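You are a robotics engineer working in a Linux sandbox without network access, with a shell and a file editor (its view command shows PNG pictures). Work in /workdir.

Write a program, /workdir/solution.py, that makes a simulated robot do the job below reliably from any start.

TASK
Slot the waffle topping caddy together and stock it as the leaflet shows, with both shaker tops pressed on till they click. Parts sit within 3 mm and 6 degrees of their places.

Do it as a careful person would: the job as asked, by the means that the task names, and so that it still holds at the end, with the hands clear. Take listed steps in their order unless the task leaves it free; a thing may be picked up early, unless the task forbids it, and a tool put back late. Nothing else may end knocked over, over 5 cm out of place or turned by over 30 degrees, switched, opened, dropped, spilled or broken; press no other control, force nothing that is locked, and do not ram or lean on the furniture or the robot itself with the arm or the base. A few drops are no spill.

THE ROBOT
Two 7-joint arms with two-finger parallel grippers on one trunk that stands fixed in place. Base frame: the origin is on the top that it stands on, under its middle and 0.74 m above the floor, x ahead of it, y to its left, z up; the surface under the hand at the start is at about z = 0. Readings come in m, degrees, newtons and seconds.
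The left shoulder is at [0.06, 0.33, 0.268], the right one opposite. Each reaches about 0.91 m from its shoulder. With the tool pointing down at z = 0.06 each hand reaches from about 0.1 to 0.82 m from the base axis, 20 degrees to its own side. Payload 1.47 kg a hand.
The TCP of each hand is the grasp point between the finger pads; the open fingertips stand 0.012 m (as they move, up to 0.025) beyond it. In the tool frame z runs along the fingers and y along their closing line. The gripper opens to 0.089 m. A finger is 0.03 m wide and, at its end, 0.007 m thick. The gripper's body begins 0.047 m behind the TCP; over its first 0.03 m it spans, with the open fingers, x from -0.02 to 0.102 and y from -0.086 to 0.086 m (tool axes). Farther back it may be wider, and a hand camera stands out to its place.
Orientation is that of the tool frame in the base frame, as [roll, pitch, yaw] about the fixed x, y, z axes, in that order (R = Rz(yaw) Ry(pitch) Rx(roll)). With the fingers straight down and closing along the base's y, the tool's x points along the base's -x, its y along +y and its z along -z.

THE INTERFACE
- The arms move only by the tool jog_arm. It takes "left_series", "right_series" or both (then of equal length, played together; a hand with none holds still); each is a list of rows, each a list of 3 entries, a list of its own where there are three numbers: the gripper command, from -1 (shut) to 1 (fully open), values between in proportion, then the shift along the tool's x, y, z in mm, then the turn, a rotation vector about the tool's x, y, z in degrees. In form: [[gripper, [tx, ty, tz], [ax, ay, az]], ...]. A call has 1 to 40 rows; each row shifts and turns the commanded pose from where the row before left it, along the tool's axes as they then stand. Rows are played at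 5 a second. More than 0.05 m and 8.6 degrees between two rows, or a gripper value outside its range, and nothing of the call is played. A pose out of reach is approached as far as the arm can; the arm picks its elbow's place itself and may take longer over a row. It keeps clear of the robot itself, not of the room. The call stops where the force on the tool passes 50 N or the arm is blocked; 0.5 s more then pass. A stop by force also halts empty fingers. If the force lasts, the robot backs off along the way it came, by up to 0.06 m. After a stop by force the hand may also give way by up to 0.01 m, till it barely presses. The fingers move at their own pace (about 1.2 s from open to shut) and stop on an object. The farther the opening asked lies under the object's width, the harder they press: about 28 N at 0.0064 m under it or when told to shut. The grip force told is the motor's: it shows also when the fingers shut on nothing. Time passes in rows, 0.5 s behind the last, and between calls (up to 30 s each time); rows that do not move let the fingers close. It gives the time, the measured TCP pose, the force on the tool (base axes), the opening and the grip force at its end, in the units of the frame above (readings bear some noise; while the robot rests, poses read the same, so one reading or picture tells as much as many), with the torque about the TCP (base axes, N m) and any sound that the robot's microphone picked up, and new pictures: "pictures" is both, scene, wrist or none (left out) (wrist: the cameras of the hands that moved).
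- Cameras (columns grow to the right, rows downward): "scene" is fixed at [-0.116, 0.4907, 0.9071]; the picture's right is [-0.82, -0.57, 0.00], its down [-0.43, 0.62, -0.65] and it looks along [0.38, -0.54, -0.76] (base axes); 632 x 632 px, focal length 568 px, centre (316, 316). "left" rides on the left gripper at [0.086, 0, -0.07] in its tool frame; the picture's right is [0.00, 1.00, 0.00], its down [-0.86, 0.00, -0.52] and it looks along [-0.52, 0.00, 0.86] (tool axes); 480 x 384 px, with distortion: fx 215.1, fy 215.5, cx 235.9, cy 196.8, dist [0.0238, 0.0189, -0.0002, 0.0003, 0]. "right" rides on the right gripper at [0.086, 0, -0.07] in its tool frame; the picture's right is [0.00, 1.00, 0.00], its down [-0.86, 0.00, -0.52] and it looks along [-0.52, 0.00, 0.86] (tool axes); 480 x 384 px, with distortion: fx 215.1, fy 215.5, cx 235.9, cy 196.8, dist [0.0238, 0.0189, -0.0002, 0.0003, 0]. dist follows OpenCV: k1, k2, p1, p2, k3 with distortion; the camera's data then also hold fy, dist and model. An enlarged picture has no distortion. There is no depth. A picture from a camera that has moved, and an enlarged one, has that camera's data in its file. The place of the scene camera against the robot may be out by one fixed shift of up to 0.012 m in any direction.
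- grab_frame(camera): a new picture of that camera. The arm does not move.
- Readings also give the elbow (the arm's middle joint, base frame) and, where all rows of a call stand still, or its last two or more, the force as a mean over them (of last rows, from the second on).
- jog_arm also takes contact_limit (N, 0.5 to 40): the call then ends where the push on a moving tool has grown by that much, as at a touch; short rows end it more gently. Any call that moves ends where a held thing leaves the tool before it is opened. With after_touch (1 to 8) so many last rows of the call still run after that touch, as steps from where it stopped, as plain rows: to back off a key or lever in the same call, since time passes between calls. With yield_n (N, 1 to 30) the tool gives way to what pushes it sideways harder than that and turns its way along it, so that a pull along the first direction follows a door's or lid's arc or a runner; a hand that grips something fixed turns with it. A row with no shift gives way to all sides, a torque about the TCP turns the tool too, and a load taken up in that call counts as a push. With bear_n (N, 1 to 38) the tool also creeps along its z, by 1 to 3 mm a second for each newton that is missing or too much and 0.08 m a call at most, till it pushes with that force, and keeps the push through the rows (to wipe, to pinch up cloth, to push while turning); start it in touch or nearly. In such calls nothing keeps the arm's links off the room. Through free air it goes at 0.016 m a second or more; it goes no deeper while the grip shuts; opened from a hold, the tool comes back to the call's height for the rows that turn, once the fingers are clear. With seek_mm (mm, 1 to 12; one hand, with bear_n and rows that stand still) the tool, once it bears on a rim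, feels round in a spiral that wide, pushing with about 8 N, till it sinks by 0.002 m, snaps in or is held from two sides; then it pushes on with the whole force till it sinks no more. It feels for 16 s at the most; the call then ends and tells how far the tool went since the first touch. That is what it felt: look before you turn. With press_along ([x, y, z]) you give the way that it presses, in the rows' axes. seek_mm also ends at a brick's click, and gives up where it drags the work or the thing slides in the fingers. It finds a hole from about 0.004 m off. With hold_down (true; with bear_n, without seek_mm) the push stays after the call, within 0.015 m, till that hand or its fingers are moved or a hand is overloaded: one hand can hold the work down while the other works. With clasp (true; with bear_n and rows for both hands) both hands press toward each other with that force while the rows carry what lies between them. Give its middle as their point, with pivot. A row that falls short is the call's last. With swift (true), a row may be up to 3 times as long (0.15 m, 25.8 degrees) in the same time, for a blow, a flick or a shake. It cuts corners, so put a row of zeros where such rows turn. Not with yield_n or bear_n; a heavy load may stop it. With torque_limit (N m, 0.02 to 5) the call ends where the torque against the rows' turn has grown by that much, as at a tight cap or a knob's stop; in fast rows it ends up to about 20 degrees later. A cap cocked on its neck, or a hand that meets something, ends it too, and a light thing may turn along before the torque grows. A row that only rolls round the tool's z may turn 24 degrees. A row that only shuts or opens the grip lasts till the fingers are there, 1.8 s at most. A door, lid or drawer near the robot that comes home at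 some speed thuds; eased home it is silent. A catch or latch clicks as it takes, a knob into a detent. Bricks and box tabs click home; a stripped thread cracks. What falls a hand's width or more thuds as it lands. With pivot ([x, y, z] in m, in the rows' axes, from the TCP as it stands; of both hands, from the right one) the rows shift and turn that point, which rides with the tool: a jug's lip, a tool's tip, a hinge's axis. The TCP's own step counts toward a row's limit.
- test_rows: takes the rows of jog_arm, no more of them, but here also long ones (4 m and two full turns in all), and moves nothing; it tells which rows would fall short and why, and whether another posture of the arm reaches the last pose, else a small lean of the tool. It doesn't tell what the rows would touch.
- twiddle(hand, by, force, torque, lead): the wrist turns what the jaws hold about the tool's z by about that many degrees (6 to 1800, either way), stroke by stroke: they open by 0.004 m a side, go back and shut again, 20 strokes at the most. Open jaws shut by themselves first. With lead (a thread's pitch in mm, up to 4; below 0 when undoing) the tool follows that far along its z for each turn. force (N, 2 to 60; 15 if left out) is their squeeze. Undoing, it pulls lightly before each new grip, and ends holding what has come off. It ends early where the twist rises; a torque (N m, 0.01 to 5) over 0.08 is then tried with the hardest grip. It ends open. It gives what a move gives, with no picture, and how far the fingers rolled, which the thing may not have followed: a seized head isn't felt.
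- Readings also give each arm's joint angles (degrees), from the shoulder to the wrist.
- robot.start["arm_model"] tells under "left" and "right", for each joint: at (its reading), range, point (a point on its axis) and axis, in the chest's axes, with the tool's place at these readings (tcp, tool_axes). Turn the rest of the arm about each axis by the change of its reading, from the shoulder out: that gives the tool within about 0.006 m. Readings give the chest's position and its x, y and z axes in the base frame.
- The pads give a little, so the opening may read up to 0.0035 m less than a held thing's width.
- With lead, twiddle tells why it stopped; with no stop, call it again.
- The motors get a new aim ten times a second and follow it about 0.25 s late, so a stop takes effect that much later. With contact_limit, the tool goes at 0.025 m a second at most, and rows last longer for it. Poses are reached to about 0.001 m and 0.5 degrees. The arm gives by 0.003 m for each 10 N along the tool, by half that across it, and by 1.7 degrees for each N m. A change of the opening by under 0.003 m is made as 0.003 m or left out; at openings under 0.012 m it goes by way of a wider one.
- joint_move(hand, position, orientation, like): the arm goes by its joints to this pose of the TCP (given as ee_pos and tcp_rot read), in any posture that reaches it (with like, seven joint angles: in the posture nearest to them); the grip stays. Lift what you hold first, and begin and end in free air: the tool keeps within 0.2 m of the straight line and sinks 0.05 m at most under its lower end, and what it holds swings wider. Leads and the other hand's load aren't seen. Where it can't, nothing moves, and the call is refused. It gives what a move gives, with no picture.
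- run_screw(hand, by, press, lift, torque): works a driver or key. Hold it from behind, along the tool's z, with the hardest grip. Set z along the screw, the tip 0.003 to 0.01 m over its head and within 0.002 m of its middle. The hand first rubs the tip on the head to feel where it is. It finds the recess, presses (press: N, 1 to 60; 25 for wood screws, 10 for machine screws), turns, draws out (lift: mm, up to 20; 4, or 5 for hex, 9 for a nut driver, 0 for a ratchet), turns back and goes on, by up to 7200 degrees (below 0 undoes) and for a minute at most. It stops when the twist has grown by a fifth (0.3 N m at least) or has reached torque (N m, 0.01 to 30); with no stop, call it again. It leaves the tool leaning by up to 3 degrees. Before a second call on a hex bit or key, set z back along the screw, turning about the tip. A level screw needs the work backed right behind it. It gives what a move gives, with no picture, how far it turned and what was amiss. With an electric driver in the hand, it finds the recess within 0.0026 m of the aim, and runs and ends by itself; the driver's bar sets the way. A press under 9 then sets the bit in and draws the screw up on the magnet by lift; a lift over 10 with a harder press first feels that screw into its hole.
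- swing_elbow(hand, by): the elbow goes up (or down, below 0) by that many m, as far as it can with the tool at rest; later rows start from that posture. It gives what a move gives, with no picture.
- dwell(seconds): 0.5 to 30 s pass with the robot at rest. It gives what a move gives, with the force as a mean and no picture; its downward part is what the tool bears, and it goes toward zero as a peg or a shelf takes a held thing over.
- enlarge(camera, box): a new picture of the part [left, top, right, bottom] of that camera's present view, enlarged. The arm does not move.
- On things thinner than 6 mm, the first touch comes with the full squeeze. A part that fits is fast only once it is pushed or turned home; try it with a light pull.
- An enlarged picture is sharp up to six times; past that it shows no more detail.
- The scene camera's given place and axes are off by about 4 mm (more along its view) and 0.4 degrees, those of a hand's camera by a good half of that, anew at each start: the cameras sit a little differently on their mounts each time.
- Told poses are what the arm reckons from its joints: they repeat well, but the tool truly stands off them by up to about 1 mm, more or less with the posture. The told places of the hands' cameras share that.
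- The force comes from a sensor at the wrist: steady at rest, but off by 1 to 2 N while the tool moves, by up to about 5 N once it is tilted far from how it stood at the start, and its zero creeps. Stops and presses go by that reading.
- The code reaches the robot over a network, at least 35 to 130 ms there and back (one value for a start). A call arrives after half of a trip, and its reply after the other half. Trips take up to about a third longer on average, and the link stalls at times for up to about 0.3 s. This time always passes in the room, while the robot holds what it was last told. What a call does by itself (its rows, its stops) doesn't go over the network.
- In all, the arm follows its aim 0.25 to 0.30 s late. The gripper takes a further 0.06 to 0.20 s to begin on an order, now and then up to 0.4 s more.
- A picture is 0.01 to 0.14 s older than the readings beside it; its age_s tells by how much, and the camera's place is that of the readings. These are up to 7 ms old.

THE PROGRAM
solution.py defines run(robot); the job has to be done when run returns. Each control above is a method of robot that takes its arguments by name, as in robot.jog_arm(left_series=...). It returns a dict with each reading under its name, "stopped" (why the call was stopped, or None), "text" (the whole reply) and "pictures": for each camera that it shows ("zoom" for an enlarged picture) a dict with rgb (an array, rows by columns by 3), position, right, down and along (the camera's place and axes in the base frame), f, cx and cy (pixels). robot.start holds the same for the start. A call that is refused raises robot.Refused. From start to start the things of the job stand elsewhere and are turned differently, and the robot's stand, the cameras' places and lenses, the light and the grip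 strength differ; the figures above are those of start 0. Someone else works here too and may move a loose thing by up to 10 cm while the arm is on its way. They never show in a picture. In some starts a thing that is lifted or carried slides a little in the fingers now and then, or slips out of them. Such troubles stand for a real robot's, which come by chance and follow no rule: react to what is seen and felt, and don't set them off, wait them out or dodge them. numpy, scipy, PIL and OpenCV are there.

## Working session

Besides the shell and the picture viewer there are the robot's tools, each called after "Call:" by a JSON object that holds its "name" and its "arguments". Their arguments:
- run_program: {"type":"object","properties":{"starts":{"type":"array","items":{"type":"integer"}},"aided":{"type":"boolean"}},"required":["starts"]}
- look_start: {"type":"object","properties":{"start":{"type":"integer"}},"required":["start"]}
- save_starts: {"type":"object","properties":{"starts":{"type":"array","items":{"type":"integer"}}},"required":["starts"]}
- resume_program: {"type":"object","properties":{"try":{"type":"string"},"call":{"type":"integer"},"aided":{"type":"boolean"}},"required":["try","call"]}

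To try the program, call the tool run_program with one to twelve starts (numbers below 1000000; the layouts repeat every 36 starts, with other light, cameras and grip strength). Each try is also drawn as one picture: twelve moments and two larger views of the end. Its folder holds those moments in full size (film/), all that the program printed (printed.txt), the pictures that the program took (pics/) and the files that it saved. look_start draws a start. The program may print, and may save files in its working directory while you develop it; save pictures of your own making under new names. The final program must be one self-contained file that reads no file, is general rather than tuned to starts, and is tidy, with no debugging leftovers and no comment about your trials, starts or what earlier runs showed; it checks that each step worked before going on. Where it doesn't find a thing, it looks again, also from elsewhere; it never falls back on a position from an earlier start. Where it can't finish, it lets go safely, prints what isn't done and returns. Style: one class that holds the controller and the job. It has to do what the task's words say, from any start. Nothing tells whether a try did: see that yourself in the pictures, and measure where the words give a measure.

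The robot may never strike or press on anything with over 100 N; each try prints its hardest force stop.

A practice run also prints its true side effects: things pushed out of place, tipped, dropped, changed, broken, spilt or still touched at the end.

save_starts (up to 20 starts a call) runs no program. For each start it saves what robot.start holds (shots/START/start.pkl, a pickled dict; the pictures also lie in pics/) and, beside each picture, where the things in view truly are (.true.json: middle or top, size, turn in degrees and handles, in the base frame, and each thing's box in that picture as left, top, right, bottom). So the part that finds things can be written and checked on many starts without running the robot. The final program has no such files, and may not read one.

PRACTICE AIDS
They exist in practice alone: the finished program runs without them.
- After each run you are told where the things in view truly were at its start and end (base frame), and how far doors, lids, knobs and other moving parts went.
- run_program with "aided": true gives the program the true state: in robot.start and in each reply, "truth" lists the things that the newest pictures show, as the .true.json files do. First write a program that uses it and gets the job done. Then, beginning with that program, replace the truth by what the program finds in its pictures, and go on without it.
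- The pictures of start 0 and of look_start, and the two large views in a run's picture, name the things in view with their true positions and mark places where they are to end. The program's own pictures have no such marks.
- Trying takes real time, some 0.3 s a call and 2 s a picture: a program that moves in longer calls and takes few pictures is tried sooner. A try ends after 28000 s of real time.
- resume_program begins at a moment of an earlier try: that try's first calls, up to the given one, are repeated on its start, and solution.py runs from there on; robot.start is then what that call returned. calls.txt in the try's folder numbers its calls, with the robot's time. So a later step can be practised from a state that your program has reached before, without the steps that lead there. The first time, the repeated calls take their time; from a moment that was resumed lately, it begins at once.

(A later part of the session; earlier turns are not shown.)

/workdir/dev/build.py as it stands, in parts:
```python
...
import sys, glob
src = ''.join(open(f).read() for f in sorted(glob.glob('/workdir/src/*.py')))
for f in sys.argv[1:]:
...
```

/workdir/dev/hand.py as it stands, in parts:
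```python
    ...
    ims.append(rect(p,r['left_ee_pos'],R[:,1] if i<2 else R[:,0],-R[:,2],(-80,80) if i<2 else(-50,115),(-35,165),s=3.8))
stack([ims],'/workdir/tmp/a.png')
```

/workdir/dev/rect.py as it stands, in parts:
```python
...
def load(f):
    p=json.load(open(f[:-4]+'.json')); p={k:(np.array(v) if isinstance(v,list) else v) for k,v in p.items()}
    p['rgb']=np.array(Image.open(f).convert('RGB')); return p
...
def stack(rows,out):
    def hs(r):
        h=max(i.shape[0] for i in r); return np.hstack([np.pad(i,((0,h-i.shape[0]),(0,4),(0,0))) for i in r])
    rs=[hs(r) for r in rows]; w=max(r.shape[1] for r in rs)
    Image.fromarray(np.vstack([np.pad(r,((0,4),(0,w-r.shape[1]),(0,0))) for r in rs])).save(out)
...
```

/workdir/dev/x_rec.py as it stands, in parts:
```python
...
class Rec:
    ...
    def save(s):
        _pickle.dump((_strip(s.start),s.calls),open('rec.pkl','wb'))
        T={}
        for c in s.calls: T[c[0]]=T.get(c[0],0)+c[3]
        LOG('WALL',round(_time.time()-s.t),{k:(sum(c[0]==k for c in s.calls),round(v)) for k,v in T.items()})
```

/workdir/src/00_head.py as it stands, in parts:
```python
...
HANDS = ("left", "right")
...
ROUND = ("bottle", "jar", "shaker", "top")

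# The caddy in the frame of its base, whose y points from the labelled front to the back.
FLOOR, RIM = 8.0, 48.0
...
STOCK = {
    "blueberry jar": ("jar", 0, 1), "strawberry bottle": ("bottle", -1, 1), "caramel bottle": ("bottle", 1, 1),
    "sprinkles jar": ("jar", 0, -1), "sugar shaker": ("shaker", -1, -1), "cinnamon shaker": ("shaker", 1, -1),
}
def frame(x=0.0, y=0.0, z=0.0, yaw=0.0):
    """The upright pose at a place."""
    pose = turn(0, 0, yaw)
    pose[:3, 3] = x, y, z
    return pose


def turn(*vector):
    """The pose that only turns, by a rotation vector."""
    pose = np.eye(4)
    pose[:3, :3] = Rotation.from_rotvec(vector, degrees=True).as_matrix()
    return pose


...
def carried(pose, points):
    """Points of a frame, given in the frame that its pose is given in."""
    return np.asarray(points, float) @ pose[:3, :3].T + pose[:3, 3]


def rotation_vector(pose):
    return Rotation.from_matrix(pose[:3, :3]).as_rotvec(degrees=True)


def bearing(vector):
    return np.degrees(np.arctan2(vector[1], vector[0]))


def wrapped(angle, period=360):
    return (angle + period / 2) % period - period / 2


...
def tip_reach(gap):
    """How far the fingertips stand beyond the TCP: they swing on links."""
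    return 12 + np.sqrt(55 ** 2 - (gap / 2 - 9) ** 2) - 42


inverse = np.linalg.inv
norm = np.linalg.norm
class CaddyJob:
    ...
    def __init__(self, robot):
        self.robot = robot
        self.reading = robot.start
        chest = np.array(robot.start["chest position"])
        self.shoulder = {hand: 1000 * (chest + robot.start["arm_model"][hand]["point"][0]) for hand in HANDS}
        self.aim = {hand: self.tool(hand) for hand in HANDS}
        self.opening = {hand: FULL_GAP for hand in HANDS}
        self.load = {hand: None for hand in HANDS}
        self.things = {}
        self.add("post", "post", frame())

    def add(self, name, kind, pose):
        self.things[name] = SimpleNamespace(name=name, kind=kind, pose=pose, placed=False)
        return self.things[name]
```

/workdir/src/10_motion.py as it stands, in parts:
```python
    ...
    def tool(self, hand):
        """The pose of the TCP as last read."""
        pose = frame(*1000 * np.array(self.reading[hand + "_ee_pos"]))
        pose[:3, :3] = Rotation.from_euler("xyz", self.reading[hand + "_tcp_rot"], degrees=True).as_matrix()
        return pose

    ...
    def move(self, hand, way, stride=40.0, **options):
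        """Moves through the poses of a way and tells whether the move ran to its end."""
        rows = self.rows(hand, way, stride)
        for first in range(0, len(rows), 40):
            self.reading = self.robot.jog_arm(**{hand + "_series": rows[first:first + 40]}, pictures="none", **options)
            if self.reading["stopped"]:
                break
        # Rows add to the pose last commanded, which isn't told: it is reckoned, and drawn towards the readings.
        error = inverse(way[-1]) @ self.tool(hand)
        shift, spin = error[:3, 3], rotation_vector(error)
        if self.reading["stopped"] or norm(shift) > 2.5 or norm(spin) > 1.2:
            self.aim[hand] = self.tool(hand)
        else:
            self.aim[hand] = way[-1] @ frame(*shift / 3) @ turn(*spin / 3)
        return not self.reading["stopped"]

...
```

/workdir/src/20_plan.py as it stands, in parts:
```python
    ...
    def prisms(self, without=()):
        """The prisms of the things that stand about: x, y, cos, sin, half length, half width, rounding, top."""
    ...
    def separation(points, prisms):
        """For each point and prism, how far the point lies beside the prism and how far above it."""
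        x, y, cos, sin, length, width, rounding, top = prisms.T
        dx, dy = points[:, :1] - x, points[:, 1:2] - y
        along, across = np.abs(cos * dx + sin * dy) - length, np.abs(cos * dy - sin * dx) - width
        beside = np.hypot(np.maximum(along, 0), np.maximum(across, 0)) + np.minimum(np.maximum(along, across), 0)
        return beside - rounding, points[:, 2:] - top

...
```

```bash
cd /workdir
python - <<'E'
s=open('src/00_head.py').read()
s=s.replace('''# The caddy in the frame''','''# Hue, its tolerance and the least and most saturation of each colour, in log chroma.
COLOURS = {
    "brown": (-35, 17, 0.33, 9), "wood": (-58, 22, 0.17, 0.58), "green": (-145, 35, 0.18, 9), "blue": (101, 25, 0.25, 9),
    "pink": (20, 13, 0.3, 9), "red": (0, 10, 0.6, 9), "orange": (-55, 11, 0.6, 9),
}
# Outlines of the plates as half length and height, and of the round things as radius and height.
PLATES = {
    "base": (133.0, [(102.5, 0), (102.5, 48)]),
    "divider": (6.0, [(62, 0), (62, 46), (4.7, 46), (4.7, 23)]),
    "board": (8.0, [(98, 0), (98, 48), (56, 90), (56, 128), (50, 134)]),
    "sign": (17.0, [(40, 0), (40, 44)]),
}
PROFILES = {
    "shaker": [(24, 0), (24, 74), (18.8, 74), (18.8, 84), (17.8, 86)],
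    "jar": [(24, 0), (24, 71), (22, 73), (22, 85), (20.7, 87)],
    "bottle": [(24, 0), (24, 86), (15.8, 98), (15.8, 111)],
    "top": [(23.3, 0), (23.3, 13.5), (20.5, 17)],
}

# The caddy in the frame''')
s=s.replace('''inverse = np.linalg.inv''','''def ramp(value, zero, one):
    return np.clip((value - zero) / (one - zero), 0, 1)


def nudge(change):
    """The pose for a small shift and turn, given as six numbers."""
    return frame(*change[:3]) @ turn(*change[3:])


inverse = np.linalg.inv''')
s=s.replace('''        self.things = {}
''','''        self.mount = {hand: inverse(self.tool(hand)) @ self.camera_pose(robot.start["pictures"][hand]) for hand in HANDS}
        self.mount_error = {hand: np.eye(4) for hand in HANDS}
        self.cast = {hand: np.zeros(2) for hand in HANDS}
        self.things = {}
''')
s=s.replace('''    def add(self, name, kind, pose):
        self.things[name] = SimpleNamespace(name=name, kind=kind, pose=pose, placed=False)''','''    def add(self, name, kind, pose, colour=None):
        self.things[name] = SimpleNamespace(name=name, kind=kind, pose=pose, colour=colour, placed=False)''')
open('src/00_head.py','w').write(s)
E
cat > src/30_see.py <<'E'

    # ------------------------------------------------------------------ seeing

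    @staticmethod
    def camera_pose(picture):
        pose = frame(*1000 * np.array(picture["position"]))
        pose[:3, :3] = Rotation.from_matrix(np.array([picture[axis] for axis in ("right", "down", "along")]).T).as_matrix()
        return pose

    def look(self, hand, points=None):
        """An undistorted picture from a hand's camera, enlarged as far as keeps the given points in it."""
        lens = self.robot.start["pictures"][hand]
        size = np.array(lens["rgb"].shape[1::-1])
        low, high = np.zeros(2), size
        if points is not None:
            seen = carried(inverse(self.tool(hand) @ self.mount[hand]), points)
            pixels = np.clip(lens["f"] * seen[:, :2] / np.maximum(seen[:, 2:], 1) + (lens["cx"], lens["cy"]), 0, size)
            half = size / 2 * np.clip(np.max(np.ptp(pixels, axis=0) / size), 1 / 6, 1)
            middle = np.clip((pixels.min(0) + pixels.max(0)) / 2, half, size - half)
            low, high = middle - half, middle + half
        picture = self.robot.enlarge(camera=hand, box=[int(round(v)) for v in (*low, *high)])["pictures"]["zoom"]
        return self.view(hand, picture)

    def view(self, hand, picture):
        told = self.camera_pose(picture)
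        return SimpleNamespace(hand=hand, rgb=np.asarray(picture["rgb"], np.float32), told=told, tool=told @ inverse(self.mount[hand]),
                               gap=self.gap(hand), f=picture["f"], centre=np.array([picture["cx"], picture["cy"]]) - 0.5)

    def camera(self, view):
        return view.told @ self.mount_error[view.hand]

    @staticmethod
    def pixels(view, seen):
        """Where points of the camera's frame lie in a view."""
        return view.f * seen[..., :2] / np.maximum(seen[..., 2:], 1) + view.centre

    @staticmethod
    def sample(image, pixels):
        pixels = pixels.astype(np.float32)
        return cv2.remap(image, pixels[..., 0], pixels[..., 1], cv2.INTER_LINEAR, borderMode=cv2.BORDER_REPLICATE)

    def chroma(self, hand, rgb):
        logs = np.log(rgb + 4)
        return logs[..., ::2] - logs[..., 1:2] - self.cast[hand].astype(np.float32)

    def likeness(self, hand, rgb, colour):
        """How well pixels match one of the colours, from 0 to 1."""
        hue, tolerance, least, most = COLOURS[colour]
        chroma = self.chroma(hand, rgb)
        saturation = norm(chroma, axis=-1)
        off = np.abs(wrapped(np.degrees(np.arctan2(chroma[..., 1], chroma[..., 0])) - hue))
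        return ramp(off, 1.3 * tolerance, 0.8 * tolerance) * ramp(saturation, 0.7 * least, 1.1 * least) * ramp(saturation, 1.1 * most, 0.9 * most)

    @staticmethod
    def edges(kind):
        """Points along the edges of a thing, each with its direction and the normals of the two faces that meet there."""
        if kind in PLATES:
            thickness, half = PLATES[kind]
            outline = [(-x, z) for x, z in half] + half[::-1]
            rings = np.array([[(x, y, z) for x, z in outline] for y in (-thickness / 2, thickness / 2)], float)
        else:
            angles = np.radians(np.arange(0, 360, 8))
            rings = np.array([np.c_[r * np.cos(angles), r * np.sin(angles), 0 * angles + z] for r, z in PROFILES[kind]])
        following = np.roll(rings, -1, axis=1)
        cap = np.broadcast_to(rings[-1].mean(0) - rings[0].mean(0), rings[:1].shape)
        faces = np.concatenate([-cap, np.cross(following - rings, np.roll(rings, -1, axis=0) - rings)[:-1], cap])
        faces /= norm(faces, axis=-1, keepdims=True)
        sides = faces[1:-1]
        lines = np.concatenate([np.stack([following, rings, faces[:-1], faces[1:]], 2).reshape(-1, 4, 3),
                                np.stack([rings[:-1], rings[1:], np.roll(sides, 1, axis=1), sides], 2).reshape(-1, 4, 3)])
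        found = []
        for start, end, one, other in lines:
            length = norm(end - start)
            count = max(int(length / (1.2 if length < 20 and kind in PLATES else 3)), 1)
            found += [(start + (end - start) * (i + 0.5) / count, (end - start) / length, one, other) for i in range(count)]
        return np.array(found)

    def hidden(self, view, points, thing):
        """Which points the fingers or other things hide in a view."""
        eye = self.camera(view)[:3, 3]
        rays = points[:, None] + np.linspace(0.1, 1, 30)[:, None] ** 2 * (eye - points)[:, None]
        x, y, z = carried(inverse(view.tool), rays).transpose(2, 0, 1)
        outward = np.abs(y) - view.gap / 2
        finger = (np.abs(x) < 18) & (outward > -1.5) & (z < tip_reach(view.gap) + 3 - 36 * (outward > 15) - 0.6 * np.maximum(outward - 15, 0))
        body = (x < 40) & (z < -42)
        beside, above = self.separation(rays.reshape(-1, 3), self.prisms((thing.name, *(t.name for t in self.load.values() if t))))
        return (finger | body | (np.maximum(beside, above) < -0.5).any(1).reshape(x.shape)).any(1)

    def measure(self, view, thing, edges, pose, reach):
        """Finds the edges of the picture that lie within reach of a thing's edges, square to them."""
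        camera = self.camera(view)
        points, along, one, other = edges.transpose(1, 0, 2)
        sight = carried(inverse(pose), camera[:3, 3]) - points
        front = np.stack([np.sum(sight * one, 1), np.sum(sight * other, 1)]) > 0
        convex = np.sum(np.cross(one, other) * along, 1) > 0
        outline = (front[0] != front[1]) & convex
        crease = front.all(0) & convex & (np.sum(one * other, 1) < 0.9) & (thing.kind != "base")
        to_camera = inverse(camera) @ pose
        at = self.pixels(view, carried(to_camera, points))
        keep = (outline | crease) & np.all((at > 4) & (at < np.array(view.rgb.shape[1::-1]) - 5), 1)
        keep[keep] = ~self.hidden(view, carried(pose, points[keep]), thing)
        if keep.sum() < 8:
            return None
        points, at, outline = points[keep], at[keep], outline[keep]
        tangent = self.pixels(view, carried(to_camera, points + along[keep])) - at
        length = norm(tangent, axis=1, keepdims=True)
        tangent /= length + 1e-9
        normal = tangent[:, ::-1] * (1, -1)
        bulge = self.pixels(view, carried(to_camera, points + (one + other)[keep])) - at
        normal *= np.sign(np.sum(normal * bulge, 1, keepdims=True))
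        scale = view.f / np.median(carried(to_camera, points)[:, 2])
        steps = np.arange(-int(reach * scale) - 6, int(reach * scale) + 7)
        smooth = cv2.GaussianBlur(view.rgb, (0, 0), 0.7)
        line = at[:, None] + steps[:, None] * normal[:, None]
        profile = np.mean([self.sample(smooth, line + side * tangent[:, None]) for side in (-2, -1, 0, 1, 2)], 0)
        slope = norm(np.roll(profile, -1, 1) - np.roll(profile, 1, 1), axis=2)
        before, after = np.roll(slope, 1, 1), np.roll(slope, -1, 1)
        strength = slope ** 2 / (slope ** 2 + 120) * (slope >= before) * (slope > after)
        strength[:, :3] = strength[:, -3:] = 0
        if thing.colour:
            like = self.likeness(view.hand, profile, thing.colour)
            inside, outside = np.roll(like, 2, 1), np.roll(like, -3, 1)
            gate = np.where(outline[:, None], inside * (1 - outside), 0.5 * inside * outside)
            strength *= np.maximum(gate, 0.3 * (thing.kind in ROUND))
        offset = steps + np.clip((after - before) / (2 * (2 * slope - before - after) + 1e-6), -0.5, 0.5)
        return SimpleNamespace(view=view, points=points, at=at, normal=normal, scale=scale, steps=steps, offset=offset,
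                               strength=strength, weight=ramp(length[:, 0] / scale, 0, 0.6))

    def match(self, views, thing, placing, spread, search=True, lowest=0.0):
        """Fits a thing's edges to views.

        placing(values) gives the thing's pose and the error of the camera's mount; spread tells how far each
        value may be from zero. Returns the values and the share of the edges that was found.
        """
        edges = self.edges(thing.kind)
        edges = edges[edges[:, 0, 2] >= lowest]
        spread, values, quality = np.array(spread, float), np.zeros(len(spread)), 0.0

        def moved(m, trial):
            pose, error = placing(trial)
            return np.sum((self.pixels(m.view, carried(inverse(m.view.told @ error) @ pose, m.points)) - m.at) * m.normal, 1)

        for window in ((None, 1.5, 0.7, 0.4) if search else (3.0, 1.5, 0.7, 0.4)):
            reach = 2 * spread.max() if window is None else 3 * window
            measured = [m for m in (self.measure(view, thing, edges, placing(values)[0], reach) for view in views) if m]
            if not measured:
                return values, 0.0
            rates = [np.stack([moved(m, values + step) - moved(m, values) for step in np.eye(len(values)) / 10], 1) * 10 for m in measured]
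            if window is None:
                values = self.best_on_grid(measured, rates, spread)
                continue
            change = np.zeros(len(values))
            for _ in range(5):
                normal, pull, found = np.diag(3 / spread ** 2), -3 * (values / spread ** 2), []
                for m, rate in zip(measured, rates):
                    sigma = max(window * m.scale, 0.9)
                    miss = m.offset - (moved(m, values) + rate @ change)[:, None]
                    support = m.strength * np.exp(-(miss / sigma) ** 2 / 2)
                    best = np.arange(len(miss)), support.argmax(1)
                    weight = m.weight * support[best] / sigma ** 2
                    normal += rate.T @ (rate * weight[:, None])
                    pull += rate.T @ (weight * (miss[best] + rate @ change))
                    found.append(np.c_[support[best] * m.weight, m.weight])
                change = np.linalg.solve(normal, pull)
            values = values + change
            quality = np.divide(*np.vstack(found).sum(0))
        return values, quality

    @staticmethod
    def best_on_grid(measured, rates, spread):
        """The values within their spread at which the most edges are met."""
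        travel = np.sqrt(np.mean(np.vstack([rate / m.scale for m, rate in zip(measured, rates)]) ** 2, 0))
        axes = [np.linspace(-s, s, 2 * min(int(s * t / 0.7) + 1, 10) + 1) for s, t in zip(spread, travel)]
        grid = np.stack(np.meshgrid(*axes), -1).reshape(-1, len(spread))
        score = np.zeros(len(grid))
        for m, rate in zip(measured, rates):
            width = 2 * int(0.7 * m.scale) + 1
            near = cv2.GaussianBlur(cv2.dilate(m.strength, np.ones((1, width))), (2 * width + 1, 1), 0) * m.weight[:, None]
            index = np.clip(np.rint(grid @ rate.T).astype(int) - m.steps[0], 0, len(m.steps) - 1)
            score += near[np.arange(len(near)), index].sum(1)
        return grid[np.argmax(score * (1 - 0.03 * np.sum((grid / spread) ** 2, 1)))]

    def refine(self, views, thing, spread, lowest=0.0):
        """A thing's pose from views, and how well it fits; spread gives the play along and about its axes."""
        free = np.flatnonzero(spread)

        def placing(values):
            return thing.pose @ nudge(values @ np.eye(6)[free]), self.mount_error[views[0].hand]

        values, quality = self.match(views, thing, placing, np.array(spread)[free], lowest=lowest)
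        return placing(values)[0], quality
E
cat > dev/off.py <<'E'
"""offline helpers"""
import sys,os,glob,pickle,subprocess,numpy as np,cv2,types
from PIL import Image
np.set_printoptions(precision=2,suppress=True,linewidth=200)
src=''.join(open(f).read() for f in sorted(glob.glob('/workdir/src/*.py')))
exec(compile(src,'/workdir/tmp/built.py','exec'),globals()); open('/workdir/tmp/built.py','w').write(src)
exec(open('/workdir/dev/x_aid.py').read(),globals())
COL={'base':'brown','divider':'wood','board':'wood','sign':'green','cinnamon':'brown','strawberry':'red','caramel':'orange','sprinkles':'pink','blueberry':'blue'}
def loadrun(d):
    st,C=pickle.load(open(d+'/rec.pkl','rb'))
    F=sorted(glob.glob(d+'/pics/*.png'),key=lambda f:int(f.split('/')[-1].split('_')[0]))
    for h in st['pictures']: st['pictures'][h]['rgb']=np.array(Image.open(f'{d}/pics/000_{h}.png').convert('RGB'))
    F=[f for f in F if not f.split('/')[-1].startswith('000')]; k=0
    for c in C:
        if isinstance(c[2],dict) and c[2].get('pictures'):
            for p in c[2]['pictures'].values():
                if k<len(F): p['file']=F[k]
                k+=1
    return st,C
def rgb(p):
    p=dict(p); p['rgb']=np.array(Image.open(p['file']).convert('RGB')); return p
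def job(st,cls=None):
    return (cls or Aid)(types.SimpleNamespace(start=st))
def draw(j,v,thing,pose,tag='',lowest=0):
    im=v.rgb.astype(np.uint8).copy(); e=j.edges(thing.kind); m=j.measure(v,thing,e[e[:,0,2]>=lowest],pose,1.5)
    if m:
        sup=(m.strength*np.exp(-(m.offset/max(.4*m.scale,.9))**2/2)).max(1)
        for p,s in zip(m.at,sup): cv2.circle(im,(int(round(p[0])),int(round(p[1]))),1,(0,255,0) if s>.4 else (255,255,0) if s>.15 else (255,0,255),-1)
    cv2.putText(im,tag,(4,14),0,.5,(255,255,0),1); return im
def sheet(ims,cols,out='/workdir/tmp/a.png',scale=1):
    ims=list(ims)
    while len(ims)%cols: ims.append(ims[0]*0)
    im=np.vstack([np.hstack(ims[i:i+cols]) for i in range(0,len(ims),cols)])
    if scale!=1: im=cv2.resize(im,None,fx=scale,fy=scale,interpolation=cv2.INTER_AREA)
    Image.fromarray(im).save(out)
E
cat > dev/cal.py <<'E'
exec(open('/workdir/dev/off.py').read())
import time
st=pickle.load(open('shots/0/start.pkl','rb')); log=pickle.load(open('runs/010_start0/log.pkl','rb'))
if isinstance(log,tuple): log=log[0]
j=job(st); base=j.add('base','base',frame(289,14,0,-93),'brown'); ims=[]
for h in HANDS:
    V=[]
    for tag,hh,r,p in log:
        if hh==h and tag=='basez': j.reading=r; V.append(j.view(h,p)); print(h,np.round(j.tool(h)[:3,3]),r[h+'_tcp_rot'],p['f'])
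    for v in V:
        t=time.time(); pose,q=j.refine([v],base,(8,8,0,0,0,3)); print('  raw',pose[:2,3],round(bearing(pose[:,0]),2),round(q,2),round(time.time()-t,2))
    for L,W in((205,133),(205,132),(206,133),(206,134),(204,132)):
        PLATES['base']=(W,[(L/2,0),(L/2,48)]); j.mount_error[h]=np.eye(4); base.pose=frame(289,14,0,-93)
        for it in range(2):
            e0=j.mount_error[h]
            pl=lambda x:(base.pose@frame(x[0],x[1],0,x[2]),e0@nudge(x[3:]))
            x,q=j.match(V,base,pl,(5,5,2,3,3,3,.4,.4,.4),search=False); base.pose,j.mount_error[h]=pl(x)
        print(L,W,base.pose[:2,3],round(bearing(base.pose[:,0]),2),j.mount_error[h][:3,3],rotation_vector(j.mount_error[h]),round(q,3))
        R=np.array([np.r_[p[:2,3],bearing(p[:,0]),q] for p,q in(j.refine([v],base,(8,8,0,0,0,3)) for v in V)]); print('     sd',R.std(0),R[:,3])
    ims+=[draw(j,v,base,base.pose) for v in V[:4]]
sheet(ims,4)
E
python dev/cal.py
```

```text
left [290.  15. 240.] [-179.9, -0.1, 165.9] 350.2
left [289.  14. 240.] [-179.9, -0.1, -123.9] 350.2
left [289.  14. 240.] [180.0, 0.4, -54.0] 350.2
left [288.  14. 239.] [179.7, 0.1, 16.0] 350.2
left [290.  15. 240.] [180.0, -0.2, 86.1] 350.2
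left [288.  14. 200.] [-180.0, -19.9, 16.0] 350.2
left [289.  14. 330.] [-179.9, 15.0, -54.0] 350.2
  raw [290.91  16.03] -93.51 0.66 0.04
  raw [287.39  15.92] -93.5 0.85 0.03
  raw [286.44  13.12] -93.47 0.88 0.03
  raw [288.65  11.64] -93.41 0.64 0.03
  raw [290.81  13.09] -93.41 0.87 0.03
  raw [288.68  11.19] -93.45 0.91 0.02
  raw [286.34  13.42] -93.47 0.87 0.02
205 133 [288.75  13.97] -93.67 [-1.36 -0.39  0.11] [ 0.1  -0.22  0.14] 0.798
     sd [0.29 0.09 0.05 0.11] [0.65 0.85 0.88 0.65 0.91 0.91 0.88]
205 132 [288.88  13.94] -93.57 [-2.36 -0.01  0.67] [ 0.21 -0.02  0.1 ] 0.744
     sd [0.56 0.14 0.1  0.08] [0.71 0.77 0.84 0.64 0.8  0.87 0.83]
206 133 [288.79  13.94] -93.64 [-1.84 -0.82 -0.91] [-0.01 -0.13  0.15] 0.778
     sd [0.7  0.15 0.07 0.11] [0.67 0.83 0.88 0.6  0.88 0.9  0.87]
206 134 [288.69  13.96] -93.71 [-1.15 -1.14 -1.53] [-0.11 -0.27  0.17] 0.773
     sd [0.32 0.1  0.05 0.1 ] [0.62 0.86 0.84 0.67 0.88 0.9  0.83]
204 132 [288.81  13.97] -93.62 [-1.73  0.36  1.73] [ 0.31 -0.14  0.11] 0.779
     sd [0.26 0.09 0.07 0.1 ] [0.68 0.83 0.89 0.64 0.88 0.89 0.85]
right [289.  13. 240.] [180.0, 0.0, -84.0] 350.2
right [289.  14. 240.] [179.9, -0.1, -14.0] 350.2
right [289.  15. 240.] [-179.9, 0.0, 56.0] 350.2
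right [288.  14. 240.] [-179.9, -0.1, 126.0] 350.2
right [290.  14. 240.] [-179.9, 0.3, -164.0] 350.2
right [289.  14. 200.] [-179.8, -19.8, 125.9] 350.2
right [289.  14. 330.] [-179.6, 14.9, 56.2] 350.2
  raw [289.45  15.67] -93.46 0.89 0.03
  raw [287.21  15.5 ] -93.46 0.7 0.02
  raw [286.51  12.95] -93.42 0.92 0.02
  raw [288.89  11.78] -93.42 0.87 0.02
  raw [291.27  13.49] -93.56 0.68 0.02
  raw [288.33  11.92] -93.44 0.85 0.02
  raw [286.24  12.16] -93.39 0.91 0.02
205 133 [288.62  13.93] -93.49 [ 1.68 -0.59 -2.86] [ 0.1  -0.11 -0.01] 0.832
     sd [0.23 0.12 0.04 0.09] [0.92 0.73 0.93 0.9  0.71 0.9  0.94]
205 132 [288.63  13.91] -93.52 [ 2.35 -0.63 -2.13] [ 0.14 -0.23 -0.01] 0.78
     sd [0.19 0.1  0.06 0.08] [0.82 0.66 0.86 0.82 0.7  0.87 0.88]
206 133 [288.65  13.91] -93.51 [ 2.04 -1.29 -3.84] [-0.06 -0.18 -0.01] 0.813
     sd [0.19 0.11 0.05 0.1 ] [0.89 0.69 0.92 0.86 0.69 0.88 0.93]
206 134 [288.67  13.92] -93.47 [ 1.12 -0.91 -4.51] [-0.03 -0.01  0.  ] 0.82
     sd [0.18 0.15 0.04 0.09] [0.91 0.74 0.91 0.9  0.67 0.9  0.91]
204 132 [288.59  13.93] -93.5 [ 1.84 -0.04 -1.14] [ 0.28 -0.14  0.  ] 0.817
     sd [0.24 0.14 0.05 0.09] [0.89 0.71 0.93 0.89 0.72 0.89 0.91]
```

```bash
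cd /workdir; ls -la . src dev runs | head -150; wc -l src/*.py
```

```text
.:
total 76
drwxr-xr-x  9 agent agent  4096 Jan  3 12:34 .
drwxr-xr-x 22 root  root   4096 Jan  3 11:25 ..
drwxr-xr-x  2 agent agent  4096 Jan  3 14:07 dev
drwxr-xr-x  2 agent agent  4096 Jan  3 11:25 pics
drwxr-xr-x 35 agent agent  4096 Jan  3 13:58 runs
drwxr-xr-x 38 agent agent  4096 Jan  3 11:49 shots
-rw-r--r--  1 agent agent 29890 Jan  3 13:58 solution.py
drwxr-xr-x  2 agent agent  4096 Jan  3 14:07 src
drwxr-xr-x  3 agent agent  4096 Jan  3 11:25 start0
drwxr-xr-x  2 agent agent  4096 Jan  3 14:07 tmp

dev:
total 84
drwxr-xr-x 2 agent agent 4096 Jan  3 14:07 .
drwxr-xr-x 9 agent agent 4096 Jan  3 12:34 ..
-rw-r--r-- 1 agent agent 1564 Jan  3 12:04 awk.py
-rw-r--r-- 1 agent agent  343 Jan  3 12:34 build.py
-rw-r--r-- 1 agent agent 1372 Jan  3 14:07 cal.py
-rw-r--r-- 1 agent agent 2413 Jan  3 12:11 col.py
-rw-r--r-- 1 agent agent  714 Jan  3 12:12 cont.py
-rw-r--r-- 1 agent agent  602 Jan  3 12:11 data.py
-rw-r--r-- 1 agent agent  885 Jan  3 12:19 db.py
-rw-r--r-- 1 agent agent  431 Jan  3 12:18 hand.py
-rw-r--r-- 1 agent agent 1693 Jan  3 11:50 lay.py
-rw-r--r-- 1 agent agent  438 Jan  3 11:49 mont.py
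-rw-r--r-- 1 agent agent 2040 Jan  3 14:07 off.py
-rw-r--r-- 1 agent agent 2413 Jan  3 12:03 rect.py
-rw-r--r-- 1 agent agent  611 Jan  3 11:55 tile.py
-rw-r--r-- 1 agent agent 2294 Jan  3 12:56 x1.py
-rw-r--r-- 1 agent agent  756 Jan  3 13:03 x2.py
-rw-r--r-- 1 agent agent 3087 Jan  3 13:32 x3.py
-rw-r--r-- 1 agent agent 1616 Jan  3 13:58 x4.py
-rw-r--r-- 1 agent agent 1415 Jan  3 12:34 x_aid.py
-rw-r--r-- 1 agent agent 1100 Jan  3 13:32 x_rec.py

runs:
total 140
drwxr-xr-x 35 agent agent 4096 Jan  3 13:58 .
drwxr-xr-x  9 agent agent 4096 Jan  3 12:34 ..
drwxr-xr-x  3 agent agent 4096 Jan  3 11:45 002_start1
drwxr-xr-x  4 agent agent 4096 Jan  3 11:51 004_start0
drwxr-xr-x  4 agent agent 4096 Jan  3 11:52 005_start0
drwxr-xr-x  4 agent agent 4096 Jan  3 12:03 006_start0
drwxr-xr-x  4 agent agent 4096 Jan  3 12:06 007_start1
drwxr-xr-x  4 agent agent 4096 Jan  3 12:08 008_start37
drwxr-xr-x  4 agent agent 4096 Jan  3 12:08 008_start53
drwxr-xr-x  4 agent agent 4096 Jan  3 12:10 009_start38
drwxr-xr-x  4 agent agent 4096 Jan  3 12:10 009_start40
drwxr-xr-x  4 agent agent 4096 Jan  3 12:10 009_start42
drwxr-xr-x  4 agent agent 4096 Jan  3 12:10 009_start43
drwxr-xr-x  4 agent agent 4096 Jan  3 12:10 009_start47
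drwxr-xr-x  4 agent agent 4096 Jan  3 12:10 009_start51
drwxr-xr-x  4 agent agent 4096 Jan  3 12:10 009_start57
drwxr-xr-x  4 agent agent 4096 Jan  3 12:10 009_start58
drwxr-xr-x  4 agent agent 4096 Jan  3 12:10 009_start65
drwxr-xr-x  4 agent agent 4096 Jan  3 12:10 009_start70
drwxr-xr-x  4 agent agent 4096 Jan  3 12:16 010_start0
drwxr-xr-x  4 agent agent 4096 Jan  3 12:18 011_start0
drwxr-xr-x  4 agent agent 4096 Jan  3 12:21 012_start0
drwxr-xr-x  4 agent agent 4096 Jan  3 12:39 013_start0
drwxr-xr-x  4 agent agent 4096 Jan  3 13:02 014_start0
drwxr-xr-x  4 agent agent 4096 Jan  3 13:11 015_start0
drwxr-xr-x  4 agent agent 4096 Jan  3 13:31 016_start0
drwxr-xr-x  4 agent agent 4096 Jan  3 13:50 017_start37
drwxr-xr-x  4 agent agent 4096 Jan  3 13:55 017_start39
drwxr-xr-x  4 agent agent 4096 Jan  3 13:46 017_start42
drwxr-xr-x  4 agent agent 4096 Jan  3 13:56 017_start43
drwxr-xr-x  4 agent agent 4096 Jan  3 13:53 017_start46
drwxr-xr-x  4 agent agent 4096 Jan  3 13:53 017_start51
drwxr-xr-x  4 agent agent 4096 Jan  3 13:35 017_start58
drwxr-xr-x  4 agent agent 4096 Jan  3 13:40 017_start70
drwxr-xr-x  4 agent agent 4096 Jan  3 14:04 018_start0

src:
total 56
drwxr-xr-x 2 agent agent  4096 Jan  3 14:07 .
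drwxr-xr-x 9 agent agent  4096 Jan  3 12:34 ..
-rw-r--r-- 1 agent agent  6008 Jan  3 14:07 00_head.py
-rw-r--r-- 1 agent agent  6564 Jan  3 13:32 10_motion.py
-rw-r--r-- 1 agent agent  5668 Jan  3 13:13 20_plan.py
-rw-r--r-- 1 agent agent 11330 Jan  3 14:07 30_see.py
-rw-r--r-- 1 agent agent  8914 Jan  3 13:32 50_job.py
  157 src/00_head.py
  127 src/10_motion.py
  101 src/20_plan.py
  191 src/30_see.py
  165 src/50_job.py
  741 total
```

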